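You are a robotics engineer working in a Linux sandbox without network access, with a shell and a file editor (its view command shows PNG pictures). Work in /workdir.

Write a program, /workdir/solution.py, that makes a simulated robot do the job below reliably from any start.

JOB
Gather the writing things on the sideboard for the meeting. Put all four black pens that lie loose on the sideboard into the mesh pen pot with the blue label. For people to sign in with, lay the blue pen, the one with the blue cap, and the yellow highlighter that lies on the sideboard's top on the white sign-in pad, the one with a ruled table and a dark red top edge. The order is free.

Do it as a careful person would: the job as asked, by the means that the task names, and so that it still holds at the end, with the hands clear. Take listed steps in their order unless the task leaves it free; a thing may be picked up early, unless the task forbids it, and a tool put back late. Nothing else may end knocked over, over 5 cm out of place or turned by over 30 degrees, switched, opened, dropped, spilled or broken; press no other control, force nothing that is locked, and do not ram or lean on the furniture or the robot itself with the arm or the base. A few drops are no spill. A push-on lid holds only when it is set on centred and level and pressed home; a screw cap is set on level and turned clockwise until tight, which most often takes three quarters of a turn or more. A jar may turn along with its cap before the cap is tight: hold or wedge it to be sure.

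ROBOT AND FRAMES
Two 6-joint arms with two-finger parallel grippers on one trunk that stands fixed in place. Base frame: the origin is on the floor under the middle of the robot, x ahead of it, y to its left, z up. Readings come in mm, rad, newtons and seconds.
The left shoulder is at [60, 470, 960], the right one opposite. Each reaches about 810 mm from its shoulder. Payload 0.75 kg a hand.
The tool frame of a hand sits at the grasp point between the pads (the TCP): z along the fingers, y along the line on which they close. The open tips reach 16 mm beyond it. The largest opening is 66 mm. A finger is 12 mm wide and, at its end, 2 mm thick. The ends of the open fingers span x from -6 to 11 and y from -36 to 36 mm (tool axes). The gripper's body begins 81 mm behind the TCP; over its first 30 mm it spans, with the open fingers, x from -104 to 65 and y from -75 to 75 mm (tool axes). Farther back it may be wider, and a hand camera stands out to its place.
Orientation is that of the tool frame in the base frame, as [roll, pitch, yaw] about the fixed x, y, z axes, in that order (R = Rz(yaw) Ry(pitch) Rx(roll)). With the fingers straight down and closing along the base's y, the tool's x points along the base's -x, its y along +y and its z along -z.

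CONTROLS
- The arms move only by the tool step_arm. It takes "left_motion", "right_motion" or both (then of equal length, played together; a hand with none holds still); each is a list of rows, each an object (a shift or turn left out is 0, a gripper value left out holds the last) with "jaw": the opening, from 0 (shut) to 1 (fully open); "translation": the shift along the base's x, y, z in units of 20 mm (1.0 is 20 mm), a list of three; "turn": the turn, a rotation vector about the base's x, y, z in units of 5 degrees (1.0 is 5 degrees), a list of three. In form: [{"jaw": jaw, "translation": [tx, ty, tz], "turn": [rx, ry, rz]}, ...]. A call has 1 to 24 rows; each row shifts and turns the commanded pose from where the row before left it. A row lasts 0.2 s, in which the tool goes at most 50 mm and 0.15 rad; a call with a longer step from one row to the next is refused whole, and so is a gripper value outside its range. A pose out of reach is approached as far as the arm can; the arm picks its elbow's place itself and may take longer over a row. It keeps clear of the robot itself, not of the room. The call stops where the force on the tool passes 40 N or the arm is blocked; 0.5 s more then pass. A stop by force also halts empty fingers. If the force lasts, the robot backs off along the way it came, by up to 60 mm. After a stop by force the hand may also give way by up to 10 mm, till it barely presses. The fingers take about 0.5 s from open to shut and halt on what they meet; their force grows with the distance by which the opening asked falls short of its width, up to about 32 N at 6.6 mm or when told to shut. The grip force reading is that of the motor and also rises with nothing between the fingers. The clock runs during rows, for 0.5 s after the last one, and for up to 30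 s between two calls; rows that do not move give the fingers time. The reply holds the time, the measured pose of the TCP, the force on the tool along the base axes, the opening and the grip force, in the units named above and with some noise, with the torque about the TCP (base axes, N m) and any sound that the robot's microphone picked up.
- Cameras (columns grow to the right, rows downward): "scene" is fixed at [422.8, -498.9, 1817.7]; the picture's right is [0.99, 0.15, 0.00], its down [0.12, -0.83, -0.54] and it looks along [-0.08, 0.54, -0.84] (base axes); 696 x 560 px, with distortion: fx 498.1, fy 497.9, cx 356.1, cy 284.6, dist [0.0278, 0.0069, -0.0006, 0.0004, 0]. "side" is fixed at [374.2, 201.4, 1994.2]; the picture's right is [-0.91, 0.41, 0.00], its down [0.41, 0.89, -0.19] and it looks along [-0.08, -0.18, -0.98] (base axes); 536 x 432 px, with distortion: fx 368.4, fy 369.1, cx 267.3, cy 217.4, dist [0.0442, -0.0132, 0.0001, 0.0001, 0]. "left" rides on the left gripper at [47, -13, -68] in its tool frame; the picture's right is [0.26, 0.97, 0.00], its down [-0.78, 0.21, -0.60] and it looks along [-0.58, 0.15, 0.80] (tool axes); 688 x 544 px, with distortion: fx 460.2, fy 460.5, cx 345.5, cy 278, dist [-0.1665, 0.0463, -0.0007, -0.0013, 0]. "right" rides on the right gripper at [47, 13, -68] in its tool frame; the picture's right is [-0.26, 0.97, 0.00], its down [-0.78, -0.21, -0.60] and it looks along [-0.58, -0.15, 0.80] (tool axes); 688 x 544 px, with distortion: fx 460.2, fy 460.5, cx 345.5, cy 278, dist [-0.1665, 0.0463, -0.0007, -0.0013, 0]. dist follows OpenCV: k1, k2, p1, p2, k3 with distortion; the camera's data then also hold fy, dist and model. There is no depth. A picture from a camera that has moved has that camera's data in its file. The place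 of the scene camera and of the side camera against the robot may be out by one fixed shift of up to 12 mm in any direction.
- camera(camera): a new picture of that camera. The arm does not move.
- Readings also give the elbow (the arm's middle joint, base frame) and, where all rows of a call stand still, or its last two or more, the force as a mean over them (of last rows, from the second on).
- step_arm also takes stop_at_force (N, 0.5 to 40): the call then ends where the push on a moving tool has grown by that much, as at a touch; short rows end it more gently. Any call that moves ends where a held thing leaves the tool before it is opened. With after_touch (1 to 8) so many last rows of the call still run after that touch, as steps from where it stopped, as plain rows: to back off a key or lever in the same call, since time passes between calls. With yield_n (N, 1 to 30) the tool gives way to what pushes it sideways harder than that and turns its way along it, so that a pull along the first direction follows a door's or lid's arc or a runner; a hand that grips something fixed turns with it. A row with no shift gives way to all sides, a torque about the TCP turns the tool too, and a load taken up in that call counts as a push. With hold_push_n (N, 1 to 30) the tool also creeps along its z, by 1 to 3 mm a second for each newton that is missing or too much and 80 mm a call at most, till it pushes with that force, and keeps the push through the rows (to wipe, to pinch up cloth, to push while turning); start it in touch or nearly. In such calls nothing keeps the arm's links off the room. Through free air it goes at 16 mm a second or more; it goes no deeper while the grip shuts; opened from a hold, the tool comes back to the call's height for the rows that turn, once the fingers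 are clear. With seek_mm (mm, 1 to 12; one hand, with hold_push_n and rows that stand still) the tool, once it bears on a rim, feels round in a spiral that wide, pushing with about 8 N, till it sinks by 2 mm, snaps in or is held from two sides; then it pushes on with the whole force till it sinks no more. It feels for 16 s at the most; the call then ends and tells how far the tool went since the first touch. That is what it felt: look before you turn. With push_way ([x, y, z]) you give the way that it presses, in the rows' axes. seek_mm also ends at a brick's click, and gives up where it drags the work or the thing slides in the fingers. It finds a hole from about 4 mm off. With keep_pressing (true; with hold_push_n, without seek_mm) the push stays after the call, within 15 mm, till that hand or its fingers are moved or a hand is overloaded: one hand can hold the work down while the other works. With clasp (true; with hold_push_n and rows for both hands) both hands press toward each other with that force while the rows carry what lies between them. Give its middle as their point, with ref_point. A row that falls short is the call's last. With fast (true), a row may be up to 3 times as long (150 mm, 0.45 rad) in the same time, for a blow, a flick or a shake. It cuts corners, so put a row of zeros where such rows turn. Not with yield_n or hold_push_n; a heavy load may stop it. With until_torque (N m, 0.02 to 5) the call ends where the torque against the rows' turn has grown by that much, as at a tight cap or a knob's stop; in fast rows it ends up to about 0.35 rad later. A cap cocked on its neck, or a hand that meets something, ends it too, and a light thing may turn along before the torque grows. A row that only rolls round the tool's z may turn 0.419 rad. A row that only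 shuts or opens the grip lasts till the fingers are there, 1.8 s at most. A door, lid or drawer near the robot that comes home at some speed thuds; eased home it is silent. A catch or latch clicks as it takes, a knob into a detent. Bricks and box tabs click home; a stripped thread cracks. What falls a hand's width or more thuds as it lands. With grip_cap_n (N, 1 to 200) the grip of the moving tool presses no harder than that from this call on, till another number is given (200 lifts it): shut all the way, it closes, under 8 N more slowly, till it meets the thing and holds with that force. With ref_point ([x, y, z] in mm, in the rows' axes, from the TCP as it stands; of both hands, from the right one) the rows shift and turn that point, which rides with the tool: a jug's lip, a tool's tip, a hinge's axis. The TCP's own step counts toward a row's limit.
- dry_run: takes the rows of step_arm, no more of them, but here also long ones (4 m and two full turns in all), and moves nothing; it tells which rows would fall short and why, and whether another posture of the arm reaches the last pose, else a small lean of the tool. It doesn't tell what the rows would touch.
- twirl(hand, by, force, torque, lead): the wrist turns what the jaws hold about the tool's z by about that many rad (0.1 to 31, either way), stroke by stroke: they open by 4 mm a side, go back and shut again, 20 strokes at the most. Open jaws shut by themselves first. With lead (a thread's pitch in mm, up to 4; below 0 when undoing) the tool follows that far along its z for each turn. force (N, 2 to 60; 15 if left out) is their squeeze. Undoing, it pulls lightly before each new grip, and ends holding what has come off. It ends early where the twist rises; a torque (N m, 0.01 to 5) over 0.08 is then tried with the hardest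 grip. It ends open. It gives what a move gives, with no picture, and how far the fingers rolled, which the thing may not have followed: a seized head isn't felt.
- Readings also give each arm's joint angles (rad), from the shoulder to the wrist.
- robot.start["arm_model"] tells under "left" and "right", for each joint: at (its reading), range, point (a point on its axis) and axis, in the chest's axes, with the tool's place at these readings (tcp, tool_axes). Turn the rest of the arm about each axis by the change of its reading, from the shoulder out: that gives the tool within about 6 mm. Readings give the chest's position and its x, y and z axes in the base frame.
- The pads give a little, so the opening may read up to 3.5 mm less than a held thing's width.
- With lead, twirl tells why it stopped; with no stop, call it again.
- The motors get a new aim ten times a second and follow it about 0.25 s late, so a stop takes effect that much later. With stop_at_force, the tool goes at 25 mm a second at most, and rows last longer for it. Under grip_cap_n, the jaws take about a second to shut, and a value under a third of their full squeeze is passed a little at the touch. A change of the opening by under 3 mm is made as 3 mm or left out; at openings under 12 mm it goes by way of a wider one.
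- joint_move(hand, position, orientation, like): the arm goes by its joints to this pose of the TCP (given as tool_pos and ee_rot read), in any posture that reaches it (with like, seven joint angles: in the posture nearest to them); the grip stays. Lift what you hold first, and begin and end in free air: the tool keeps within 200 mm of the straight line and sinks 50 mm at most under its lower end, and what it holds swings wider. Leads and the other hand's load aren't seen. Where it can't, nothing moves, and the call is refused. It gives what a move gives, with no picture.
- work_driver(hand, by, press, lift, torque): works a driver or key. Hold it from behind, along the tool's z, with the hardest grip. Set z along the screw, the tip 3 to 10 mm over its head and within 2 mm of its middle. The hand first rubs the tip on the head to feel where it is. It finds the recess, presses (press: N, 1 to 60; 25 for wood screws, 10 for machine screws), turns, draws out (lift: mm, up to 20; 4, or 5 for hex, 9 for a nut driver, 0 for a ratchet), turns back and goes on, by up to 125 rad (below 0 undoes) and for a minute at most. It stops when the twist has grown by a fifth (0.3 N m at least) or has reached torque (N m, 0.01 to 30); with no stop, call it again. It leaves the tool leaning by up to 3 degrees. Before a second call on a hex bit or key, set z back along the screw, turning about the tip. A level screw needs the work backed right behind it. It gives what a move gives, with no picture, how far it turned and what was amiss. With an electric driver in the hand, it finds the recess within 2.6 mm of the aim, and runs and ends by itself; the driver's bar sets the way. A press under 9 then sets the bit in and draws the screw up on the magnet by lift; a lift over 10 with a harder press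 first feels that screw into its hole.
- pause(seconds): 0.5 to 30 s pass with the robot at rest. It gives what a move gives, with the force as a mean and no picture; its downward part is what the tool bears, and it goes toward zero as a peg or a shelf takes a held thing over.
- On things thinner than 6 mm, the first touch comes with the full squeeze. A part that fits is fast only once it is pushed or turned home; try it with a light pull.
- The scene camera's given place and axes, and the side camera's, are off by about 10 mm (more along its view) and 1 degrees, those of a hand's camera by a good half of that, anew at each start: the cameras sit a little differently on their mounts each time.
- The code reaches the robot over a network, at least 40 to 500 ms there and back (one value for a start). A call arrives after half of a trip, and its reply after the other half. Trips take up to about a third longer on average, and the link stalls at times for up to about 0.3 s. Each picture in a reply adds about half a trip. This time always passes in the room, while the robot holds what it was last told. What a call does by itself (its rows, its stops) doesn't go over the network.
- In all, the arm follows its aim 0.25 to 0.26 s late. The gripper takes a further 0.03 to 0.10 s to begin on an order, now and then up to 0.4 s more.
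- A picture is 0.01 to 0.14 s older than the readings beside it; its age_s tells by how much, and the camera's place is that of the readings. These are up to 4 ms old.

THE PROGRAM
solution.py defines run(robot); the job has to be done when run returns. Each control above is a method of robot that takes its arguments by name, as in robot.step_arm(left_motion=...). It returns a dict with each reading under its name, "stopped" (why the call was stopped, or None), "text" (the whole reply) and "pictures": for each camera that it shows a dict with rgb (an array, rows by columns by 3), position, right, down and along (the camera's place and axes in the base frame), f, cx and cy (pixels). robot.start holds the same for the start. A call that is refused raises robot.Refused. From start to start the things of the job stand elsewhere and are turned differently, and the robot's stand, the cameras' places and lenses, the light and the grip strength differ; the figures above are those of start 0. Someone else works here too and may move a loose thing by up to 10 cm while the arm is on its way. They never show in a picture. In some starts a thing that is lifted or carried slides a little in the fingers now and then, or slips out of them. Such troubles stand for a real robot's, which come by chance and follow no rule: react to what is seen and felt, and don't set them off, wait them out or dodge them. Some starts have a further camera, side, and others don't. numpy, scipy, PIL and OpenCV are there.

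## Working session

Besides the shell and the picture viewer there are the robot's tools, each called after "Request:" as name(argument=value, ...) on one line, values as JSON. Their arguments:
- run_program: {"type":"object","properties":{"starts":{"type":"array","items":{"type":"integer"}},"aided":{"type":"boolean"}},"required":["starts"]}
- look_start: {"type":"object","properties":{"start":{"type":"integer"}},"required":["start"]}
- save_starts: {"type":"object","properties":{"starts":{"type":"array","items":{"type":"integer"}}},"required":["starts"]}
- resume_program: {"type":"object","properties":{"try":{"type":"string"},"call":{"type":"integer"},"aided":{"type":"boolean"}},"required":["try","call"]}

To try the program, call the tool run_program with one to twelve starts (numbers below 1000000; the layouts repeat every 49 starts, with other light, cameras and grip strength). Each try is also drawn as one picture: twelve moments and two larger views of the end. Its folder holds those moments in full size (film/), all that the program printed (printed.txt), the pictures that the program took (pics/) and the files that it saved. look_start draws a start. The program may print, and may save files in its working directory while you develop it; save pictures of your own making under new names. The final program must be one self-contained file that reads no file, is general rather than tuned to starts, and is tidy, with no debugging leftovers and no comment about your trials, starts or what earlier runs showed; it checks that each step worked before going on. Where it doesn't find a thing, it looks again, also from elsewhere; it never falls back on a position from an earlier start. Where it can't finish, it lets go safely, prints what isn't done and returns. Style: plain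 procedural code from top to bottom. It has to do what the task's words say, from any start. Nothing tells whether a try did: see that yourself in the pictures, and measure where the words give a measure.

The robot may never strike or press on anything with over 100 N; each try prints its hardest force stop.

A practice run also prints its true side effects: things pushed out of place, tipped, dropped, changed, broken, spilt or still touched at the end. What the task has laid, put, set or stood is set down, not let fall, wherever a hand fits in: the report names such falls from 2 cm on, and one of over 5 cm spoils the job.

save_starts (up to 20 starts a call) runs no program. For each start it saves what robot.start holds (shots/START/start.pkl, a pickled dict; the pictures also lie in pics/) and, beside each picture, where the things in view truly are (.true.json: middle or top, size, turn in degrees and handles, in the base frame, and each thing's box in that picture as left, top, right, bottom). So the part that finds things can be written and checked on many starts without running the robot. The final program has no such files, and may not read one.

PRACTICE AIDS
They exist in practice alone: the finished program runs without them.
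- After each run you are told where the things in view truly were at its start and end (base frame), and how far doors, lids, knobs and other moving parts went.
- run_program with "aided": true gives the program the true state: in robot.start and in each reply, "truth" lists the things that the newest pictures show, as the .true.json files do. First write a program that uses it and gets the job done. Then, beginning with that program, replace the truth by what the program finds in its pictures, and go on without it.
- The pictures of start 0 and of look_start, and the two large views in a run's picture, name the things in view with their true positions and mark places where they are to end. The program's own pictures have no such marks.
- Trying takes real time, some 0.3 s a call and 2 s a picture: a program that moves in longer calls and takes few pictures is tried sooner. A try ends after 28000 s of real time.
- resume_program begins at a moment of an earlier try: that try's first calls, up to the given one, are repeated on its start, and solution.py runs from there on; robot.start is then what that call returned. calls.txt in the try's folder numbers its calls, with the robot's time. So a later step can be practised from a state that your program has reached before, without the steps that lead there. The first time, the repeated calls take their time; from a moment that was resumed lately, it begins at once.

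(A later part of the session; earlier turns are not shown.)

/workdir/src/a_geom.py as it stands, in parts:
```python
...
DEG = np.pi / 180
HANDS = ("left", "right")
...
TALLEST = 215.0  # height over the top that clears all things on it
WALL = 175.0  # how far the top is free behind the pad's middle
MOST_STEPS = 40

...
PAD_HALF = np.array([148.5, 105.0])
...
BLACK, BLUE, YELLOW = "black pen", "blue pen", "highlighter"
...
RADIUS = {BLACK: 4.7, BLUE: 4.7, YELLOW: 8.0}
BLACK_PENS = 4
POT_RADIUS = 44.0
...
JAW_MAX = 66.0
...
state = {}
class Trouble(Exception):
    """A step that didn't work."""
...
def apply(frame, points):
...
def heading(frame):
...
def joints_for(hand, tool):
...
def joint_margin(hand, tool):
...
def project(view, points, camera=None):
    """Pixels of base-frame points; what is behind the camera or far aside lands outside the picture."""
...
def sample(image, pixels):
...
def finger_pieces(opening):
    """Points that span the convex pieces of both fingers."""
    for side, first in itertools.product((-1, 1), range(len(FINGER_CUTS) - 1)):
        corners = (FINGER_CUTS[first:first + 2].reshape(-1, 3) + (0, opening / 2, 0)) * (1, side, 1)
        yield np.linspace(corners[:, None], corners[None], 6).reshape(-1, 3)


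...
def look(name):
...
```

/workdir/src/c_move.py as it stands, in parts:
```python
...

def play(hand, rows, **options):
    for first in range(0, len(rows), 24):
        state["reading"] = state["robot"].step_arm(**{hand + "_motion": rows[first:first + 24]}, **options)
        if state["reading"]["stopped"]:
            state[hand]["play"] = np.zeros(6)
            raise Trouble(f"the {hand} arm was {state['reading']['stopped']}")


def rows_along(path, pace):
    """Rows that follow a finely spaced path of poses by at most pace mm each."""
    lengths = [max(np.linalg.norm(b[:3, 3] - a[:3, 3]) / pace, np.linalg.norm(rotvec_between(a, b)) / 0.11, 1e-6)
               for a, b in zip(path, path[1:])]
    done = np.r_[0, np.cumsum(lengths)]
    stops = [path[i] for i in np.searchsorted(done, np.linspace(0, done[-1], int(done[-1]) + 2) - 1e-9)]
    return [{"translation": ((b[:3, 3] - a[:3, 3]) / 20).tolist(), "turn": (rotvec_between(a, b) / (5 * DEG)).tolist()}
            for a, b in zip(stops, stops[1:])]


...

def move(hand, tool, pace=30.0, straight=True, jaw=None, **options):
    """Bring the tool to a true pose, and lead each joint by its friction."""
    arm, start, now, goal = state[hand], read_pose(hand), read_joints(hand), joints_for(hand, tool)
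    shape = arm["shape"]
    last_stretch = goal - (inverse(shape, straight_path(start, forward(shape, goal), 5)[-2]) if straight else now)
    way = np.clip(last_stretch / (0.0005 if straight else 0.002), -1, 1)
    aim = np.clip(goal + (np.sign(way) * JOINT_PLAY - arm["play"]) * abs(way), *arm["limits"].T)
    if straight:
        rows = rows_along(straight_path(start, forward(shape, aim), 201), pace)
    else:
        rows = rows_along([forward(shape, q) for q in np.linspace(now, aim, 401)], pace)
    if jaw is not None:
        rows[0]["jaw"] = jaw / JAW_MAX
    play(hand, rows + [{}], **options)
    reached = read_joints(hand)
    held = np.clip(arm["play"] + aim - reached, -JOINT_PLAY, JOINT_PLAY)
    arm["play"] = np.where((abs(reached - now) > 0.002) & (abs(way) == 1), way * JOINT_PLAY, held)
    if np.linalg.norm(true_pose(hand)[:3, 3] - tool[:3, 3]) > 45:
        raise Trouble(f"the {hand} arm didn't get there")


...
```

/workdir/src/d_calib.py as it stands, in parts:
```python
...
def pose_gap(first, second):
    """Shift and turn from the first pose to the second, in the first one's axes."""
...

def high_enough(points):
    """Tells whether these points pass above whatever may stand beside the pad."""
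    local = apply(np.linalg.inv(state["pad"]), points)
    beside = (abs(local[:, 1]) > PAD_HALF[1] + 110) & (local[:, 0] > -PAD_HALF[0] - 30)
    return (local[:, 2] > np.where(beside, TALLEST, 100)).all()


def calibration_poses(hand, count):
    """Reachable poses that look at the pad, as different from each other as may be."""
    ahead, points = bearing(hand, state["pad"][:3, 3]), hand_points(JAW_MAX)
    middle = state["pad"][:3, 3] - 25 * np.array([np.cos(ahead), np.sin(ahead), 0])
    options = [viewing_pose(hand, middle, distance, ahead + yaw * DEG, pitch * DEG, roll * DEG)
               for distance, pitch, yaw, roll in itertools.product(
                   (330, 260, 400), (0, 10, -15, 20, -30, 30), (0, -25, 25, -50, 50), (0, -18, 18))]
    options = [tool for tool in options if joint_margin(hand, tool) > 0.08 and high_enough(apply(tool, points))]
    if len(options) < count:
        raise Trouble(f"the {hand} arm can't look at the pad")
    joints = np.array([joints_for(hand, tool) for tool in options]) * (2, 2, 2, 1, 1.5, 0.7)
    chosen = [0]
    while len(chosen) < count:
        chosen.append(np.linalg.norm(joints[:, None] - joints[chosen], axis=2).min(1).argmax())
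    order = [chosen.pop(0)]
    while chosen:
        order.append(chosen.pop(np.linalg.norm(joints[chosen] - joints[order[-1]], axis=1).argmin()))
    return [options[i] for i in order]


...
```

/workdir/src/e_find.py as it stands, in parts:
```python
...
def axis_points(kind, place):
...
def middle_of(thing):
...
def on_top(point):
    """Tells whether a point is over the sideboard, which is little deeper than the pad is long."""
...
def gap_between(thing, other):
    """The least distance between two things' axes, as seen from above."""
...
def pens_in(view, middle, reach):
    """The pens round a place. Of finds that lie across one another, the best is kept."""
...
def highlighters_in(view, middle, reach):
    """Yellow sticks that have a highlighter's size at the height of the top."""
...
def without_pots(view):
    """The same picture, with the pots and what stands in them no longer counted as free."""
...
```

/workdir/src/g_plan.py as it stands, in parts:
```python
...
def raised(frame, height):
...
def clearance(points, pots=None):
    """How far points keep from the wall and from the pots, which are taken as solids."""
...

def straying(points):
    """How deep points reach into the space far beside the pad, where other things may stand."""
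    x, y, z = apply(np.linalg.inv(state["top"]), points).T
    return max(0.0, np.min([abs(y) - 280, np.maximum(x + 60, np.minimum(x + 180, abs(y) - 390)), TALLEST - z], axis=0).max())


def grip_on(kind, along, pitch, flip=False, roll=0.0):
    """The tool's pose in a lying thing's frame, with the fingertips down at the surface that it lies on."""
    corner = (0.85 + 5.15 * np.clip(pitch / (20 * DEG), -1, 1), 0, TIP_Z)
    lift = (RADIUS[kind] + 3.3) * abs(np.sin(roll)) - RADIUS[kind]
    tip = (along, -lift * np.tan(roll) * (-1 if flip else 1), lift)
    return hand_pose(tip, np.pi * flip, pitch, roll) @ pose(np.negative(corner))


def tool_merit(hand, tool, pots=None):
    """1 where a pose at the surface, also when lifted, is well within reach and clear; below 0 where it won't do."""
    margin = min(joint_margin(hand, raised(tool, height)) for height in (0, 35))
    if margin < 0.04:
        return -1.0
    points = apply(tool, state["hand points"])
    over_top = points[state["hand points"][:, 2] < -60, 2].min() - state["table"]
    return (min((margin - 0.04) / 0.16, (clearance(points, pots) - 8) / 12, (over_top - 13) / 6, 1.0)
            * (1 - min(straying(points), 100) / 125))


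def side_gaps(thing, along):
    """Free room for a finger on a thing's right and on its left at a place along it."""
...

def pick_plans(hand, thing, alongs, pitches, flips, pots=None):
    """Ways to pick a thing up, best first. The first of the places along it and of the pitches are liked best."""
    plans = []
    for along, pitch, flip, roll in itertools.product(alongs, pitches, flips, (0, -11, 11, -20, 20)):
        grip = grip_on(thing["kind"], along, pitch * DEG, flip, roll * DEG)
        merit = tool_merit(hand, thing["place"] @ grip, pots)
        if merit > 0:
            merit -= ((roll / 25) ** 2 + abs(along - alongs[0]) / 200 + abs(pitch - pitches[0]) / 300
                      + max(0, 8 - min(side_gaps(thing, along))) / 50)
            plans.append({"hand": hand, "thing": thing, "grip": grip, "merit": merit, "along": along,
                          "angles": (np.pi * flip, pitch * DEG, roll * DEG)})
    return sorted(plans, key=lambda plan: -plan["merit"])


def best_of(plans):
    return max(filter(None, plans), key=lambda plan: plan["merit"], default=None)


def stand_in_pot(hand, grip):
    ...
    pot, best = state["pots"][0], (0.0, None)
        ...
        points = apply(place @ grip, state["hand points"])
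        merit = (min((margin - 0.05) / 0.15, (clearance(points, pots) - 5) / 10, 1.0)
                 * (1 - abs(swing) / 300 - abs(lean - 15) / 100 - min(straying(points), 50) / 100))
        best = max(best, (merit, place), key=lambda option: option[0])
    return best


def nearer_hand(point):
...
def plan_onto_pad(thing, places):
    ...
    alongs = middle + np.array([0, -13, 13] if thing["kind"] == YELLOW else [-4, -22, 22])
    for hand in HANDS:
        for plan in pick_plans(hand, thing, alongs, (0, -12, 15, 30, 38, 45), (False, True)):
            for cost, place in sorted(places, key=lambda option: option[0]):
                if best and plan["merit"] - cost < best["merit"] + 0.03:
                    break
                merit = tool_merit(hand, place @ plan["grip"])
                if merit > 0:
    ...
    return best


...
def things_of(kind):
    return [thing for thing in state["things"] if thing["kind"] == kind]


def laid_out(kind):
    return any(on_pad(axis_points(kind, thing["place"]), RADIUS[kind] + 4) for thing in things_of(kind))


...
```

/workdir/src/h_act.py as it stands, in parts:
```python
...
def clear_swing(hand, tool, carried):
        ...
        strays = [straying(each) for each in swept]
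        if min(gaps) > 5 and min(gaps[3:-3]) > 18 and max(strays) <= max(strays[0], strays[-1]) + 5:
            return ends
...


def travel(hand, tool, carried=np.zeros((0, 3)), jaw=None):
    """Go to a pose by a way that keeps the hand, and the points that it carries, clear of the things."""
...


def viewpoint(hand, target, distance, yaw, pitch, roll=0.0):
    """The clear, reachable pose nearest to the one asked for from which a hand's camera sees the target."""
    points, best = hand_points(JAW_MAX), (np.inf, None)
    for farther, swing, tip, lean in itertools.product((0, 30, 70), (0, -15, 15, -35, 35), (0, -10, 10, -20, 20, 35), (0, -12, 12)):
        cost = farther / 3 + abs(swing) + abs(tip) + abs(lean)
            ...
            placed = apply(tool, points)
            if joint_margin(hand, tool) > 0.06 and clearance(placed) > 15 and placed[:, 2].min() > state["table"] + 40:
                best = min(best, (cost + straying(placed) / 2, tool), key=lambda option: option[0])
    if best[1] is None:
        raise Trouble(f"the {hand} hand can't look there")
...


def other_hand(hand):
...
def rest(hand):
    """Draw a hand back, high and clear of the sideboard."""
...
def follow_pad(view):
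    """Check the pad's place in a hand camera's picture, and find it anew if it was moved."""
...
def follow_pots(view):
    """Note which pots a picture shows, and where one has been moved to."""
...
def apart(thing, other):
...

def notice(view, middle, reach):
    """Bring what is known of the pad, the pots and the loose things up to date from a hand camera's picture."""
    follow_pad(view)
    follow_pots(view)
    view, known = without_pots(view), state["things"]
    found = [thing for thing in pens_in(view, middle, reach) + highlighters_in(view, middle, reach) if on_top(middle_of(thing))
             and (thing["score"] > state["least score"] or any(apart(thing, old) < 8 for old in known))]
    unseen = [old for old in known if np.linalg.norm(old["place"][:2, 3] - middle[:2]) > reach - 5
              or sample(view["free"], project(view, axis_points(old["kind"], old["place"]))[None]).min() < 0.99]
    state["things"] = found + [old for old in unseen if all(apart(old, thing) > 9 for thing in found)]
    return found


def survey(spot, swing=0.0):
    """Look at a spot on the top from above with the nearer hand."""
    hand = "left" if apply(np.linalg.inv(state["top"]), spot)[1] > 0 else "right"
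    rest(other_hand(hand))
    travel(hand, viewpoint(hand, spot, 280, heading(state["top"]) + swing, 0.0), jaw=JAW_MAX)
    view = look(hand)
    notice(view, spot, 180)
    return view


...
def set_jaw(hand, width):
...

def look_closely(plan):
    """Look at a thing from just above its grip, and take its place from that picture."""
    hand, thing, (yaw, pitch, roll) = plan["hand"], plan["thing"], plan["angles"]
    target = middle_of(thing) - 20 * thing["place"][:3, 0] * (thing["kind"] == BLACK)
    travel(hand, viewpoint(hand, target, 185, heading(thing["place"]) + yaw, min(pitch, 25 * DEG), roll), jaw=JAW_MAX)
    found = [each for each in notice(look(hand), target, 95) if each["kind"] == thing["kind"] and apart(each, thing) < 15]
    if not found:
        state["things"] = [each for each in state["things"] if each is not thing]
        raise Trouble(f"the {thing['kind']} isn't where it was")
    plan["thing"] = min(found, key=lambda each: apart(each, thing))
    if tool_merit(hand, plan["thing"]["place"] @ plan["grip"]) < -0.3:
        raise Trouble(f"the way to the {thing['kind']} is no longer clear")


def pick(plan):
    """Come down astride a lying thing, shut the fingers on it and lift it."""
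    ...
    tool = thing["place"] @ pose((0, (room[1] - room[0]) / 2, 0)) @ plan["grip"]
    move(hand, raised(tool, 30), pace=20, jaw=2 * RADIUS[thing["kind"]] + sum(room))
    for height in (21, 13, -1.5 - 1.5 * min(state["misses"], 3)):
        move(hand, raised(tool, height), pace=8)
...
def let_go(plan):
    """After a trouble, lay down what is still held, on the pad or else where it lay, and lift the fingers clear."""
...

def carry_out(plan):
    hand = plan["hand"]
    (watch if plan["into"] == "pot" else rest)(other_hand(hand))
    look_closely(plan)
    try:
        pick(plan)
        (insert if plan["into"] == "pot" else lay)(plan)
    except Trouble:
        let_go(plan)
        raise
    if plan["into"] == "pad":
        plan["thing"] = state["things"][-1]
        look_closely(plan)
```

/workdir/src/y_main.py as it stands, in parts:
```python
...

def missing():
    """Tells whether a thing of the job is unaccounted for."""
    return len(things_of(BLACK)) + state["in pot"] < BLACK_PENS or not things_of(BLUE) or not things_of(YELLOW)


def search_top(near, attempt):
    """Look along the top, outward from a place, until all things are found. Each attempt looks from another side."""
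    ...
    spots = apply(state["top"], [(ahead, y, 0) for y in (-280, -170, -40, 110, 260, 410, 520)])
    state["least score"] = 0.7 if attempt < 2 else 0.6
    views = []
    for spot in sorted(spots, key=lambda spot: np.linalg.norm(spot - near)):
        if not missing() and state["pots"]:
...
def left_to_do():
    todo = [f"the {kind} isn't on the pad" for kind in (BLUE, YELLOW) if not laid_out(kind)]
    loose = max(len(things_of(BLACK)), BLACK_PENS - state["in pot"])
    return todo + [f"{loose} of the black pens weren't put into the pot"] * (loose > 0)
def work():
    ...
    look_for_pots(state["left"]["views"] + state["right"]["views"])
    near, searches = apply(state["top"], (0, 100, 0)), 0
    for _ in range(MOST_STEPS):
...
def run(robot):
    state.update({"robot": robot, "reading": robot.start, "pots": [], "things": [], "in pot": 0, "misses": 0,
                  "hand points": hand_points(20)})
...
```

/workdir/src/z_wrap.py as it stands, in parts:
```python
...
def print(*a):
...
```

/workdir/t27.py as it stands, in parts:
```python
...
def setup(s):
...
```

View /workdir/v/b.png

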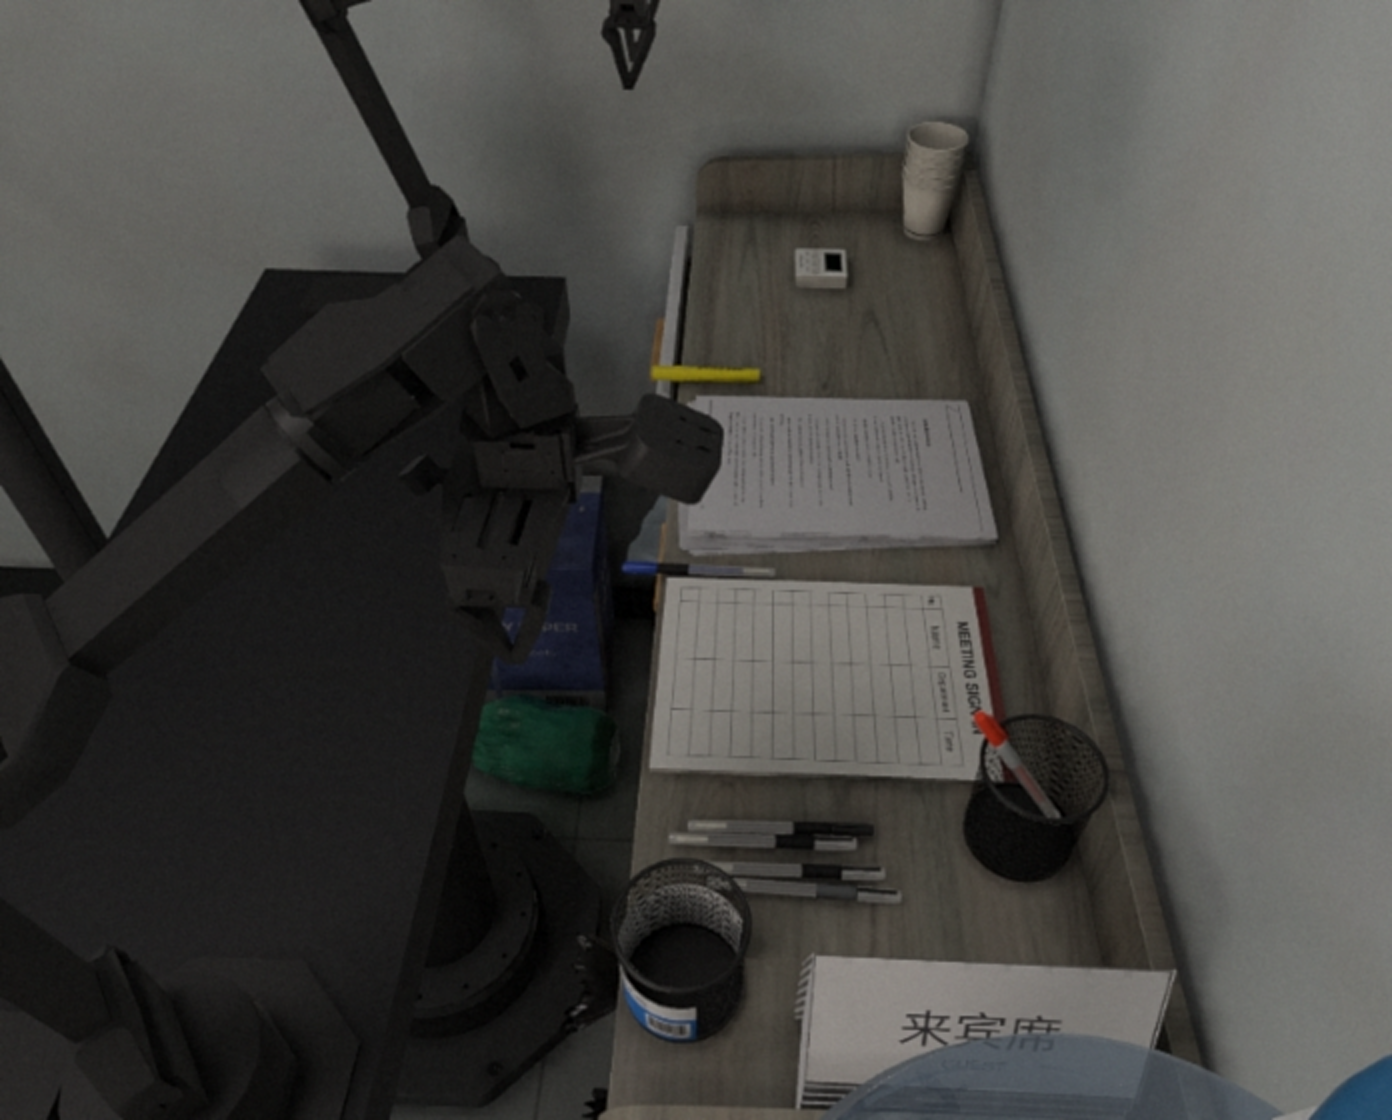

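```bash
cd /workdir; python - <<'EOF'
import re
def sub(f,a,b):
    s=open(f).read(); assert s.count(a)==1,(f,a,s.count(a)); open(f,'w').write(s.replace(a,b))
def cut(f,a,b,new):
    s=open(f).read(); i=s.index(a); j=s.index(b,i) if b else len(s); open(f,'w').write(s[:i]+new+s[j:])
cut('src/c_move.py','def play(','def rows_along','''def play(hand, rows):
    for first in range(0, len(rows), 24):
        try:
            state["reading"] = state["robot"].step_arm(**{hand + "_motion": rows[first:first + 24]})
        except state["robot"].Refused as refusal:
            raise Trouble(f"a move was refused ({refusal})") from refusal
        if state["reading"]["stopped"]:
            state[hand]["play"] = np.zeros(6)
            raise Trouble(f"the {hand} arm was {state['reading']['stopped']}")


''')
sub('src/c_move.py','jaw=None, **options):','jaw=None):'); sub('src/c_move.py','rows + [{}], **options)','rows + [{}])')
cut('src/d_calib.py','def high_enough','def calibration_poses','''def high_enough(points):
    """Tells whether these points pass above whatever may stand on the top."""
    x, y, z = apply(np.linalg.inv(state["top"]), points).T
    return (z > np.where((y < -PAD_HALF[1] - 110) & (x > -PAD_HALF[0] - 30), TALLEST, 100)).all()


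''')
sub('src/d_calib.py','(0, 10, -15, 20, -30, 30)','(0, 10, -15, 20, -30, 30)')
cut('src/g_plan.py','def straying','def grip_on','''def straying(points):
    """How deep points reach into the spaces at the sideboard's two ends, where tall things stand."""
    x, y, z = apply(np.linalg.inv(state["top"]), points).T
    depths = [np.min([side * y - start, x - front, TALLEST - z], axis=0).max() for side, start, front in CLUTTER]
    return max(0.0, *depths)


''')
sub('src/a_geom.py','MOST_STEPS = 40','''# The spaces that the hands keep out of: the side of the pad, and where they begin beside and ahead of its middle.
CLUTTER = [(-1, 275.0, -55.0), (-1, 385.0, -180.0), (1, 650.0, -180.0)]
MOST_STEPS = 40''')
sub('src/g_plan.py','''    return (min((margin - 0.04) / 0.16, (clearance(points, pots) - 8) / 12, (over_top - 13) / 6, 1.0)
            * (1 - min(straying(points), 100) / 125))
''','''    return min((margin - 0.04) / 0.16, (clearance(points, pots) - 8) / 12, (over_top - 13) / 6, 1 - straying(points) / 12)
''')
sub('src/g_plan.py','''        merit = (min((margin - 0.05) / 0.15, (clearance(points, pots) - 5) / 10, 1.0)
                 * (1 - abs(swing) / 300 - abs(lean - 15) / 100 - min(straying(points), 50) / 100))
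''','''        merit = (min((margin - 0.05) / 0.15, (clearance(points, pots) - 5) / 10, 1 - straying(points) / 12)
                 * (1 - abs(swing) / 300 - abs(lean - 15) / 100))
''')
cut('src/g_plan.py','def pick_plans','def best_of','''def pick_plans(hand, thing, alongs, pitches, flips, pots=None):
    """Ways to pick a thing up, best first. The first of the places along it and of the pitches are liked best."""
    plans = []
    for along, pitch, flip, roll in itertools.product(alongs, pitches, flips, (0, -11, 11, -20, 20)):
        grip = grip_on(thing["kind"], along, pitch * DEG, flip, roll * DEG)
        tool = thing["place"] @ grip
        merit = tool_merit(hand, tool, pots)
        if merit > 0:
            backward = max(0, tool[0, 0])
            failed = sum(np.linalg.norm(pose_gap(tool, other) * (1, 1, 1, 100, 100, 100)) < 15 for other in state["failed"])
            merit -= ((roll / 25) ** 2 + abs(along - alongs[0]) / 200 + abs(pitch - pitches[0]) / 300
                      + max(0, 8 - min(side_gaps(thing, along))) / 50 + backward / 3 + failed / 4)
            plans.append({"hand": hand, "thing": thing, "grip": grip, "merit": merit, "along": along,
                          "angles": (np.pi * flip, pitch * DEG, roll * DEG)})
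    return sorted(plans, key=lambda plan: -plan["merit"])


''')
sub('src/g_plan.py','''if thing["kind"] == kind]''','''if thing["kind"] == kind and not thing.get("lost")]''')
sub('src/h_act.py','''            if joint_margin(hand, tool) > 0.06 and clearance(placed) > 15 and placed[:, 2].min() > state["table"] + 40:
                best = min(best, (cost + straying(placed) / 2, tool), key=lambda option: option[0])
''','''            if (joint_margin(hand, tool) > 0.06 and clearance(placed) > 15 and not straying(placed)
                    and placed[:, 2].min() > state["table"] + 40):
                best = (cost, tool)
''')
sub('src/h_act.py','itertools.product((0, 30, 70), (0, -15, 15, -35, 35), (0, -10, 10, -20, 20, 35), (0, -12, 12)):',
 'itertools.product(\n            (0, 30, 70, 120), (0, -15, 15, -35, 35, 180), (0, -10, 10, -20, 20, 35), (0, -12, 12)):')
sub('src/h_act.py','max(strays[0], strays[-1]) + 5','max(strays[0], strays[-1]) + 2')
cut('src/h_act.py','def notice(','def survey','''def notice(view, middle, reach):
    """Bring what is known of the pad, the pots and the loose things up to date from a hand camera's picture.

    A thing that isn't seen where it should be counts as lost, but its place is kept clear until it is missed again.
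    """
    follow_pad(view)
    follow_pots(view)
    view, known = without_pots(view), state["things"]
    found = highlighters_in(view, middle, reach)
    found += [pen for pen in pens_in(view, middle, reach) if all(gap_between(pen, other) > 8 for other in found)
              and (pen["score"] > state["least score"] or any(apart(pen, old) < 25 for old in known))]
    state["things"] = found = [thing for thing in found if on_top(middle_of(thing))]
    for old in known:
        in_sight = (np.linalg.norm(old["place"][:2, 3] - middle[:2]) < reach - 5
                    and sample(view["free"], project(view, axis_points(old["kind"], old["place"])[1:23])[None]).min() > 0.99)
        if all(gap_between(old, thing) > 6 for thing in found) and not (in_sight and old.get("lost")):
            state["things"] = state["things"] + [dict(old, lost=True) if in_sight else old]
    return found


''')
cut('src/h_act.py','def look_closely','def pick(','''def look_closely(plan):
    """Look at a thing from just above its grip, or else from higher up, and take its place from that picture."""
    hand, thing, (yaw, pitch, roll) = plan["hand"], plan["thing"], plan["angles"]
    target = middle_of(thing) - 20 * thing["place"][:3, 0] * (thing["kind"] == BLACK)
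    for distance, tip in ((185, min(pitch, 25 * DEG)), (240, -10 * DEG)):
        travel(hand, viewpoint(hand, target, distance, heading(thing["place"]) + yaw, tip, roll), jaw=JAW_MAX)
        found = [each for each in notice(look(hand), target, distance / 2) if each["kind"] == thing["kind"]]
        if any(apart(each, thing) < 15 for each in found) or (found and thing["kind"] != BLACK):
            return min(found, key=lambda each: apart(each, thing))
    state["things"] = [dict(each, lost=True) if each is thing else each for each in state["things"]]
    raise Trouble(f"the {thing['kind']} isn't where it was")


''')
sub('src/h_act.py','''    move(hand, raised(tool, 30), pace=20, jaw=2 * RADIUS[thing["kind"]] + sum(room))
''','''    set_jaw(hand, 2 * RADIUS[thing["kind"]] + sum(room))
    travel(hand, raised(tool, 30))
''')
cut('src/h_act.py','def carry_out',None,'''def carry_out(plan):
    hand, planned = plan["hand"], plan["thing"]
    (watch if plan["into"] == "pot" else rest)(other_hand(hand))
    state["failed"].append(planned["place"] @ plan["grip"])
    plan["thing"] = look_closely(plan)
    if apart(plan["thing"], planned) > 15 or tool_merit(hand, plan["thing"]["place"] @ plan["grip"]) < -0.3:
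        raise Trouble(f"the {planned['kind']} or the pot has moved")
    try:
        pick(plan)
        (insert if plan["into"] == "pot" else lay)(plan)
    except Trouble:
        let_go(plan)
        raise
    state["failed"].pop()
    if plan["into"] == "pad":
        look_closely(dict(plan, thing=state["things"][-1], angles=(plan["angles"][0], 0.0, 0.0)))
''')
sub('src/h_act.py','''    hand = "left" if apply(np.linalg.inv(state["top"]), spot)[1] > 0 else "right"
    rest(other_hand(hand))
''','''    hand = nearer_hand(spot)
    rest(other_hand(hand))
''')
sub('src/y_main.py','0.7 if attempt < 2 else 0.6','0.45 if attempt < 1 else 0.35')
sub('src/y_main.py','key=lambda spot: np.linalg.norm(spot - near)','key=lambda spot: np.linalg.norm(spot - near) + 150 * (nearer_hand(spot) != nearer_hand(near))')
sub('src/y_main.py','"misses": 0,','"misses": 0, "failed": [],')
sub('src/y_main.py','apply(state["top"], (0, 100, 0)), 0','apply(state["top"], (0, 420, 0)), 0')
sub('src/y_main.py','''    for hand in HANDS:
        rest(hand)
    print(''','''    for hand in HANDS:
        try:
            rest(hand)
        except Trouble as trouble:
            print(f"The {hand} hand stays where it is, as {trouble}.")
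    print(''')
EOF
cat t27.py
```

```text
# dry planning on true layouts
from dev import *
def setup(s):
    load_start(s); th=truth(s); pad=true_pad(s); p=pad[:3,3]
    state.update({'pad':pad,'top':raised(pad,-8),'table':900,'in pot':0,'hand points':hand_points(20)})
    pot=[t for t in th if t['name']=='blue-labelled pen pot']
    state['pots']=[{'at':np.array(pot[0]['centre'][:2]),'full':False},{'at':p[:2]+(143,-148),'full':True}]
    state['things']=[{'kind':BLACK,'place':pose(p+(x-67,y,-3.3),(0,0,a*DEG))} for x,y,a in ((-47,-154,1),(-61,-166,0),(-41,-190,0),(-30,-203,-2))]
    state['things']+=[{'kind':BLUE,'place':pose(p+(-46,118,-3.3),(0,0,np.pi))},{'kind':YELLOW,'place':pose(p+(-189,418,0))}]
if __name__=='__main__':
  for s in map(int,sys.argv[1:]):
    setup(s); p=state['pad'][:3,3]; print('start',s,p,state['pots'][0]['at']-p[:2])
    for k in range(14):
        t=time.time(); plan=next_plan()
        if not plan: break
        th=plan['thing']; print('  ',plan['hand'],th['kind'],(middle_of(th)-p)[:2].round(),'->',plan['into'],(middle_of(dict(th,place=plan['place']))-p)[:2].round(),round(heading(plan['place'])/DEG),'merit %.2f'%plan['merit'],plan['along'],(np.array(plan['angles'])/DEG).round(),'%.1fs'%(time.time()-t))
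        state['things']=[e for e in state['things'] if e is not th]
        if plan['into']=='pot': state['in pot']+=1; state['pots'][0]['full']=True
        else: state['things'].append(dict(th,place=plan['place']))
    print('  ',left_to_do())
```

```bash
cd /workdir; cat > ed.py <<'EOF'
def sub(f,a,b):
    f='/workdir/src/'+f; s=open(f).read(); assert s.count(a)==1,(f,a,s.count(a)); open(f,'w').write(s.replace(a,b))
def cut(f,a,b,new):
    f='/workdir/src/'+f; s=open(f).read(); i=s.index(a); j=s.index(b,i) if b else len(s); open(f,'w').write(s[:i]+new+s[j:])
EOF
python - <<'EOF'
from ed import *
sub('a_geom.py','BLACK_PENS = 4','COUNT = {BLACK: 4, BLUE: 1, YELLOW: 1}')
sub('g_plan.py','def laid_out(kind):','''def lacking(kind):
    """Tells whether a thing of this kind is unaccounted for."""
    return len(things_of(kind)) + state["in pot"] * (kind == BLACK) < COUNT[kind]


def laid_out(kind):''')
sub('h_act.py','''            state["things"] = state["things"] + [dict(old, lost=True) if in_sight else old]
''','''            state["things"] = state["things"] + [dict(old, lost=True) if in_sight else old]
    state["things"] = [thing for thing in state["things"] if not thing.get("lost") or lacking(thing["kind"])]
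''')
cut('y_main.py','def missing','def search_top','''def missing():
    return any(map(lacking, COUNT))


''')
sub('y_main.py','BLACK_PENS -','COUNT[BLACK] -')
EOF
sed -i "s/'in pot':0,/'in pot':0,'failed':[],/" t27.py; python t27.py 0 1 4 9 12 16 34 38 10 11; cat > t39.py <<'EOF'
from t27 import *
for s in (0,1,4,9,12,16,38):
    setup(s); print(s,state['pad'][:2,3])
    for h in HANDS:
        try:
            ps=calibration_poses(h,7); print('  ',h,[(np.round(joints_for(h,p),1)).tolist() for p in ps] if s in (4,9) else '')
        except Trouble as t: print(t)
EOF
python t39.py
```

```text
start 0 [510. -21. 908.] [ -98. -301.]
   right black pen [ -34. -190.] -> pad [-50. -80.] 0 merit 0.37 95.5 [  0.  15. -11.] 0.7s
   right black pen [ -24. -206.] -> pad [-50. -48.] 0 merit -0.54 95.5 [180. -12.   0.] 0.6s
   right black pen [-50. -80.] -> pot [ -93. -289.] 180 merit 1.00 24 [ 0. 35.  0.] 0.2s
   right black pen [-50. -48.] -> pot [ -96. -314.] 165 merit 0.95 24 [ 0. 35.  0.] 0.2s
   right black pen [ -41. -153.] -> pot [ -93. -301.] 180 merit 0.86 17 [ 0. 35.  0.] 0.1s
   right black pen [ -54. -166.] -> pot [ -93. -301.] 180 merit 0.93 17 [ 0. 35.  0.] 0.1s
   left highlighter [-127.  418.] -> pad [ 0. 16.] -30 merit 0.76 62.0 [ 0. 30.  0.] 0.5s
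   left blue pen [-120.  118.] -> pad [-25. -16.] 150 merit 0.63 69.5 [180.  38.   0.] 0.3s
   []
start 1 [560. -71. 908.] [ -96. -290.]
   right black pen [ -34. -190.] -> pad [-50. -48.] 30 merit -0.24 95.5 [  0.  15. -20.] 0.8s
   right black pen [ -24. -206.] -> pad [-50.   0.] 30 merit -0.87 51.5 [  0.  15. -20.] 0.5s
   right black pen [-50. -48.] -> pot [ -91. -278.] 180 merit 1.00 24 [ 0. 35.  0.] 0.2s
   right black pen [-50.   0.] -> pot [ -91. -302.] 180 merit 1.00 24 [ 0. 35.  0.] 0.2s
   right black pen [ -41. -153.] -> pot [ -91. -291.] 165 merit 0.65 24 [  0.  35. -11.] 0.1s
   right black pen [ -54. -166.] -> pot [ -91. -291.] 165 merit 0.76 24 [  0.  35. -11.] 0.1s
   left highlighter [-127.  418.] -> pad [-68.  48.] -30 merit 0.40 62.0 [ 0. 30.  0.] 1.7s
   right blue pen [-120.  118.] -> pad [  0. -16.] -180 merit 0.73 69.5 [180.  45.   0.] 0.4s
   []
start 4 [ 610. -121.  908.] [-106. -306.]
   right black pen [ -34. -190.] -> pad [-50. -80.] 0 merit 0.24 95.5 [180. -12.   0.] 0.7s
   right black pen [ -24. -206.] -> pad [-50. -48.] 0 merit -0.13 95.5 [  0.  30. -20.] 0.5s
   right black pen [-50. -80.] -> pot [ -98. -296.] 165 merit 0.95 24 [ 0. 35.  0.] 0.2s
   right black pen [-50. -48.] -> pot [-104. -319.] 165 merit 0.92 24 [ 0. 25.  0.] 0.2s
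   right black pen [ -41. -153.] -> pot [-101. -307.] 165 merit 0.85 24 [ 0. 35.  0.] 0.1s
   right black pen [ -54. -166.] -> pot [-101. -307.] 165 merit 0.83 17 [ 0. 35.  0.] 0.1s
   left highlighter [-127.  418.] -> pad [-68.  48.] -30 merit -0.28 49.0 [ 0. 45.  0.] 9.3s
   right blue pen [-120.  118.] -> pad [  0. -16.] -180 merit 0.75 69.5 [180.  38.   0.] 1.3s
   []
start 9 [ 560. -121.  908.] [-112. -301.]
   right black pen [ -34. -190.] -> pad [-50. -80.] 0 merit 0.53 69.5 [  0.   0. -11.] 0.7s
   right black pen [ -24. -206.] -> pad [-50. -48.] 0 merit 0.06 95.5 [180. -12.  11.] 0.5s
   right black pen [-50. -80.] -> pot [-104. -291.] 165 merit 0.95 24 [ 0. 35.  0.] 0.2s
   right black pen [-50. -48.] -> pot [-110. -314.] 165 merit 0.95 24 [ 0. 35.  0.] 0.2s
   right black pen [ -41. -153.] -> pot [-107. -302.] 165 merit 0.65 24 [  0.  35. -11.] 0.1s
   right black pen [ -54. -166.] -> pot [-107. -302.] 165 merit 0.76 24 [  0.  35. -11.] 0.1s
   left highlighter [-127.  418.] -> pad [-50.  32.] -45 merit 0.47 62.0 [ 0. 45.  0.] 2.1s
   right blue pen [-120.  118.] -> pad [  0. -48.] -180 merit 0.65 69.5 [180.  30.   0.] 0.5s
   []
start 12 [510. -71. 908.] [-104. -335.]
   right black pen [ -41. -153.] -> pot [ -94. -327.] 150 merit 0.80 24 [ 0. 35.  0.] 0.2s
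   right black pen [ -54. -166.] -> pot [-106. -348.] 150 merit 0.87 24 [ 0. 25.  0.] 0.2s
   right black pen [ -34. -190.] -> pot [-100. -339.] 135 merit 0.54 24 [  0.  25. -11.] 0.1s
   right black pen [ -24. -206.] -> pot [-107. -332.] 135 merit 0.53 17 [  0.  35. -11.] 0.1s
   left highlighter [-127.  418.] -> pad [0. 0.] -45 merit 0.68 49.0 [ 0. 38.  0.] 0.9s
   left blue pen [-120.  118.] -> pad [-50.   0.] 135 merit 0.52 69.5 [180.  38.   0.] 0.3s
   []
start 16 [ 510. -121.  908.] [-110. -277.]
   right black pen [ -41. -153.] -> pad [-25. -80.] 0 merit 0.66 69.5 [0. 0. 0.] 1.1s
   right black pen [ -54. -166.] -> pad [-25. -48.] 0 merit 0.38 95.5 [0. 0. 0.] 0.8s
   right black pen [ -34. -190.] -> pad [-50. -16.] 0 merit 0.19 95.5 [180.   0.   0.] 0.5s
   right black pen [ -24. -206.] -> pad [-50.  16.] 0 merit 0.02 95.5 [180. -12.  11.] 0.3s
   right black pen [-25. -80.] -> pot [-105. -265.] 180 merit 1.00 24 [ 0. 35.  0.] 0.2s
   right black pen [-25. -48.] -> pot [-105. -289.] 180 merit 1.00 24 [ 0. 35.  0.] 0.1s
   right black pen [-50. -16.] -> pot [-105. -277.] 180 merit 1.00 24 [ 0. 35.  0.] 0.1s
   right black pen [-50.  16.] -> pot [-105. -277.] 180 merit 1.00 24 [ 0. 35.  0.] 0.0s
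   left highlighter [-127.  418.] -> pad [-25.  16.] -45 merit 0.63 62.0 [ 0. 45.  0.] 1.5s
   right blue pen [-120.  118.] -> pad [-25. -48.] 165 merit 0.65 69.5 [180.  15.   0.] 0.3s
   []
start 34 [ 510. -121.  908.] [-100. -279.]
   right black pen [ -34. -190.] -> pad [-25. -80.] 0 merit 0.37 69.5 [180.  15.   0.] 0.9s
   right black pen [ -24. -206.] -> pad [-50. -48.] 0 merit 0.11 95.5 [180.   0.  11.] 0.7s
   right black pen [ -54. -166.] -> pad [-25. -16.] 0 merit -0.05 69.5 [  0.  15. -20.] 0.6s
   right black pen [-25. -80.] -> pot [ -95. -267.] 180 merit 1.00 24 [ 0. 35.  0.] 0.2s
   right black pen [-50. -48.] -> pot [ -95. -291.] 180 merit 0.98 24 [ 0. 35.  0.] 0.2s
   right black pen [-25. -16.] -> pot [ -95. -279.] 180 merit 1.00 24 [ 0. 35.  0.] 0.1s
   right black pen [ -41. -153.] -> pot [ -95. -280.] 165 merit 0.50 17 [  0.  35. -11.] 0.1s
   left highlighter [-127.  418.] -> pad [-25.  16.] -45 merit 0.63 62.0 [ 0. 45.  0.] 1.6s
   right blue pen [-120.  118.] -> pad [-25. -48.] 165 merit 0.65 69.5 [180.  15.   0.] 0.2s
   []
start 38 [560. -21. 908.] [-107. -288.]
   right black pen [ -24. -206.] -> pad [-50. -80.] 0 merit -0.64 95.5 [ 0. 15.  0.] 0.9s
   right black pen [-50. -80.] -> pot [-102. -276.] 180 merit 1.00 24 [ 0. 35.  0.] 0.5s
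   right black pen [ -41. -153.] -> pot [-105. -301.] 165 merit 0.65 24 [  0.  35. -11.] 0.4s
   right black pen [ -54. -166.] -> pot [-102. -288.] 180 merit 0.62 17 [  0.  35. -11.] 0.4s
   left highlighter [-127.  418.] -> pad [-25.  32.] -30 merit 0.62 62.0 [ 0. 30.  0.] 1.2s
   left blue pen [-120.  118.] -> pad [-25. -16.] 150 merit 0.61 69.5 [180.  45.   0.] 0.5s
   ["1 of the black pens weren't put into the pot"]
start 10 [ 610. -121.  908.] [-105. -325.]
   right black pen [ -24. -206.] -> pad [-50. -80.] 0 merit 0.46 69.5 [  0.  15. -11.] 0.5s
   right black pen [-50. -80.] -> pot [ -97. -315.] 165 merit 0.95 24 [ 0. 35.  0.] 0.2s
   right black pen [ -41. -153.] -> pot [-107. -338.] 150 merit 0.76 24 [ 0. 25.  0.] 0.2s
   right black pen [ -54. -166.] -> pot [-101. -328.] 150 merit 0.90 24 [ 0. 35.  0.] 0.1s
   right black pen [ -34. -190.] -> pot [-101. -329.] 135 merit 0.66 24 [  0.  35. -11.] 0.1s
   left highlighter [-127.  418.] -> pad [-68.  48.] -30 merit -0.28 49.0 [ 0. 45.  0.] 9.2s
   right blue pen [-120.  118.] -> pad [  0. -16.] -180 merit 0.75 69.5 [180.  38.   0.] 1.5s
   []
start 11 [ 610. -121.  908.] [ -99. -317.]
   right black pen [ -24. -206.] -> pad [-50. -80.] 0 merit 0.02 69.5 [  0.  15. -11.] 0.5s
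   right black pen [-50. -80.] -> pot [ -91. -307.] 165 merit 0.95 24 [ 0. 35.  0.] 0.2s
   right black pen [ -41. -153.] -> pot [-101. -330.] 150 merit 0.80 24 [ 0. 35.  0.] 0.2s
   right black pen [ -54. -166.] -> pot [ -94. -318.] 165 merit 0.92 24 [ 0. 25.  0.] 0.1s
   right black pen [ -34. -190.] -> pot [ -95. -321.] 135 merit 0.45 17 [  0.  35. -11.] 0.1s
   left highlighter [-127.  418.] -> pad [-68.  48.] -30 merit -0.29 49.0 [ 0. 45.  0.] 9.2s
   right blue pen [-120.  118.] -> pad [  0. -16.] -180 merit 0.75 69.5 [180.  38.   0.] 1.5s
   []
0 [510. -21.]
   left 
   right 
1 [560. -71.]
   left 
   right 
4 [ 610. -121.]
   left [[-0.9, 0.7, 0.7, 0.1, 1.3, 0.4], [-0.6, 0.7, 0.6, -0.2, 1.4, 1.2], [-0.4, 0.6, 0.9, -0.4, 1.2, 1.4], [-0.7, 0.6, 0.9, -0.4, 1.1, 0.1], [-0.8, 0.3, 1.4, -0.0, 0.9, 0.6], [-1.1, 0.5, 1.1, 0.5, 1.1, -0.4], [-1.2, 0.8, 0.6, 0.4, 1.4, -0.8]]
   right [[0.8, 0.6, 0.7, -0.3, 1.8, -0.3], [0.6, 0.7, 0.4, 0.2, 1.8, 1.0], [1.1, 0.8, 0.6, -0.5, 1.6, 1.3], [1.1, 0.2, 1.4, -0.5, 1.3, 1.1], [0.6, 0.4, 1.3, 0.1, 1.0, 0.5], [0.3, 0.2, 1.3, 0.2, 1.4, -0.7], [0.5, -0.2, 1.9, 0.0, 0.8, -0.6]]
9 [ 560. -121.]
   left [[-0.9, 0.8, 0.5, 0.0, 1.5, -0.1], [-1.3, 0.6, 0.8, 0.4, 1.3, -0.9], [-1.3, 0.9, 0.4, 0.4, 1.4, -1.4], [-1.0, 0.5, 1.1, 0.1, 0.9, -0.7], [-0.8, 0.2, 1.5, -0.0, 0.8, 0.6], [-0.4, 0.5, 1.1, -0.5, 1.1, 1.5], [-0.4, 0.7, 0.7, -0.6, 1.6, 0.7]]
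   right [[0.5, 0.5, 0.7, 0.3, 1.8, 0.4], [0.8, 0.7, 0.5, -0.4, 1.9, -0.8], [1.2, 0.6, 0.8, -0.5, 1.8, 0.9], [1.3, 0.3, 1.3, -0.5, 1.3, 1.7], [1.0, -0.2, 1.8, -0.2, 0.9, 1.0], [0.5, -0.3, 2.0, 0.1, 0.9, -0.7], [0.5, 0.3, 1.3, -0.0, 1.1, -1.0]]
12 [510. -71.]
   left 
   right 
16 [ 510. -121.]
   left 
   right 
38 [560. -21.]
   left 
   right 
```

```bash
cd /workdir; cat > t40.py <<'EOF'
from t27 import *
for s in range(40):
    try: setup(s)
    except Exception as e: print(s,'no',e); continue
    p=state['pad'][:3,3]; out=f"{s} {p[:2].astype(int)} {(state['pots'][0]['at']-p[:2]).astype(int)}"
    for j in (2,3):
        th=state['things'][j]; res=[]
        for along,pitch,flip,roll in itertools.product((50,62,74,86,98,108),(-12,0,8,15,22,30,38),(0,1),(0,-7,7,-14,14,-20,20)):
            tool=th['place']@grip_on(BLACK,along,pitch*DEG*(-1 if flip else 1),flip,roll*DEG)
            m=min(joint_margin('right',raised(tool,h)) for h in (0,35))
            if m<0.06: continue
            pts=apply(tool,state['hand points']); res.append((min(clearance(pts),20)-straying(pts)*1.5,abs(roll),along,pitch,flip,m))
        out+=' |'
        for rmax in (0,7,14,20):
            b=max([r for r in res if r[1]<=rmax and not r[4]],default=None); f=max([r for r in res if r[1]<=rmax and r[4]],default=None)
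            out+=f" {b[0]:3.0f}/{f[0]:3.0f}" + (f"({b[2]},{b[3]})" if rmax==14 else '')
    print(out)
EOF
python t40.py
```

```text
0 [510 -21] [ -98 -301] |  15/ 20  17/ 20  20/ 20(108,22)  20/ 20 |  -1/  5  15/ 20  18/ 20(108,22)  20/ 20
1 [560 -71] [ -96 -290] |  11/ 20  14/ 20  18/ 20(98,15)  20/ 20 |  -2/  5  10/ 20  14/ 20(62,0)  20/ 20
2 [560 -71] [-113 -332] |  20/ 20  20/ 20  20/ 20(108,38)  20/ 20 |   8/  8  20/ 20  20/ 20(108,38)  20/ 20
3 [560 -71] [-106 -323] |  20/ 20  20/ 20  20/ 20(108,38)  20/ 20 |   6/  6  20/ 20  20/ 20(108,38)  20/ 20
4 [ 610 -121] [-106 -306] |  18/ 20  20/ 20  20/ 20(108,30)  20/ 20 |   3/  6  20/ 20  20/ 20(98,22)  20/ 20
5 [ 510 -121] [-110 -291] |  16/ 20  20/ 20  20/ 20(108,22)  20/ 20 |   3/  6  17/ 20  18/ 20(86,15)  20/ 20
6 [560 -71] [-104 -332] |  20/ 20  20/ 20  20/ 20(108,38)  20/ 20 |   7/  7  20/ 20  20/ 20(108,38)  20/ 20
7 [510 -21] [-109 -322] |  20/ 20  20/ 20  20/ 20(108,38)  20/ 20 |   6/  7  20/ 20  20/ 20(108,38)  20/ 20
8 [560 -71] [-114 -289] |  17/ 20  20/ 20  20/ 20(108,22)  20/ 20 |   5/  5  20/ 20  20/ 20(98,22)  20/ 20
9 [ 560 -121] [-112 -301] |  20/ 20  20/ 20  20/ 20(108,30)  20/ 20 |   5/  6  20/ 20  20/ 20(98,22)  20/ 20
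10 [ 610 -121] [-105 -325] |  20/ 20  20/ 20  20/ 20(108,38)  20/ 20 |   6/  6  20/ 20  20/ 20(108,38)  20/ 20
11 [ 610 -121] [ -99 -317] |  20/ 20  20/ 20  20/ 20(108,38)  20/ 20 |   3/  5  20/ 20  20/ 20(108,30)  20/ 20
12 [510 -71] [-104 -335] |  20/ 20  20/ 20  20/ 20(108,38)  20/ 20 |  10/ 10  20/ 20  20/ 20(108,38)  20/ 20
13 [560 -71] [ -97 -304] |  15/ 20  19/ 20  20/ 20(108,30)  20/ 20 |  -1/  5  15/ 20  18/ 20(108,22)  20/ 20
14 [ 510 -121] [-109 -301] |  17/ 20  20/ 20  20/ 20(108,30)  20/ 20 |   4/  6  20/ 20  20/ 20(98,22)  20/ 20
15 [510 -71] [-106 -303] |  16/ 20  20/ 20  20/ 20(108,30)  20/ 20 |   3/  6  19/ 20  20/ 20(98,22)  20/ 20
16 [ 510 -121] [-110 -277] |  16/ 20  16/ 20  20/ 20(98,15)  20/ 20 |  -2/  5  16/ 20  18/ 20(108,22)  18/ 20
17 [510 -21] [-115 -322] |  20/ 20  20/ 20  20/ 20(108,38)  20/ 20 |   7/  7  20/ 20  20/ 20(108,38)  20/ 20
18 [510 -21] [-107 -333] |  20/ 20  20/ 20  20/ 20(108,38)  20/ 20 |   8/  8  20/ 20  20/ 20(108,38)  20/ 20
19 [560 -71] [-102 -302] |  16/ 20  20/ 20  20/ 20(108,30)  20/ 20 |  -1/  5  16/ 20  18/ 20(86,15)  20/ 20
20 [510 -21] [-107 -325] |  20/ 20  20/ 20  20/ 20(108,38)  20/ 20 |   6/  7  20/ 20  20/ 20(108,38)  20/ 20
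21 [510 -21] [-107 -321] |  20/ 20  20/ 20  20/ 20(108,38)  20/ 20 |   6/  6  20/ 20  20/ 20(108,38)  20/ 20
22 [ 510 -121] [-104 -311] |  20/ 20  20/ 20  20/ 20(108,38)  20/ 20 |   3/  6  20/ 20  20/ 20(108,30)  20/ 20
23 [560 -71] [-111 -317] |  20/ 20  20/ 20  20/ 20(108,38)  20/ 20 |   6/  6  20/ 20  20/ 20(108,38)  20/ 20
24 [560 -71] [ -96 -289] |  10/ 20  14/ 20  17/ 20(98,15)  20/ 20 |  -2/  5  10/ 20  14/ 20(62,0)  20/ 20
25 [560 -71] [-101 -304] |  16/ 20  20/ 20  20/ 20(108,30)  20/ 20 |  -1/  5  16/ 20  19/ 20(86,15)  20/ 20
26 [510 -71] [-108 -301] |  17/ 20  20/ 20  20/ 20(108,30)  20/ 20 |   3/  6  19/ 20  20/ 20(98,22)  20/ 20
27 [560 -71] [-108 -304] |  18/ 20  20/ 20  20/ 20(108,30)  20/ 20 |   4/  6  20/ 20  20/ 20(98,22)  20/ 20
28 [560 -71] [-110 -301] |  18/ 20  20/ 20  20/ 20(108,30)  20/ 20 |   4/  6  20/ 20  20/ 20(98,22)  20/ 20
29 [560 -71] [-106 -284] |  15/ 20  15/ 20  20/ 20(98,15)  20/ 20 |  -1/  5  15/ 20  18/ 20(108,22)  20/ 20
30 [510 -21] [-103 -314] |  20/ 20  20/ 20  20/ 20(108,38)  20/ 20 |   4/  6  20/ 20  20/ 20(108,30)  20/ 20
31 [560 -71] [-101 -294] |  14/ 20  15/ 20  20/ 20(108,22)  20/ 20 |  -1/  5  14/ 20  18/ 20(108,22)  20/ 20
32 [560 -71] [-117 -293] |  20/ 20  20/ 20  20/ 20(108,30)  20/ 20 |   6/  6  20/ 20  20/ 20(98,22)  20/ 20
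33 [560 -71] [-116 -313] |  20/ 20  20/ 20  20/ 20(108,38)  20/ 20 |   6/  7  20/ 20  20/ 20(108,38)  20/ 20
34 [ 510 -121] [-100 -279] |  11/ 20  14/ 20  16/ 20(50,-12)  20/ 20 |  -5/  5  10/ 20  13/ 20(108,22)  18/ 20
35 [560 -71] [-112 -330] |  20/ 20  20/ 20  20/ 20(108,38)  20/ 20 |   7/  7  20/ 20  20/ 20(108,38)  20/ 20
36 [510 -21] [ -98 -332] |  20/ 20  20/ 20  20/ 20(108,38)  20/ 20 |   7/  7  20/ 20  20/ 20(108,38)  20/ 20
37 [560 -71] [-103 -277] |  13/ 20  14/ 20  16/ 20(50,-12)  20/ 20 |  -5/  5  12/ 20  14/ 20(108,22)  18/ 20
38 [560 -21] [-107 -288] |  16/ 20  16/ 20  20/ 20(108,22)  20/ 20 |   0/  5  16/ 20  18/ 20(108,22)  20/ 20
39 [560 -71] [-113 -297] |  19/ 20  20/ 20  20/ 20(108,30)  20/ 20 |   5/  6  20/ 20  20/ 20(98,22)  20/ 20
```

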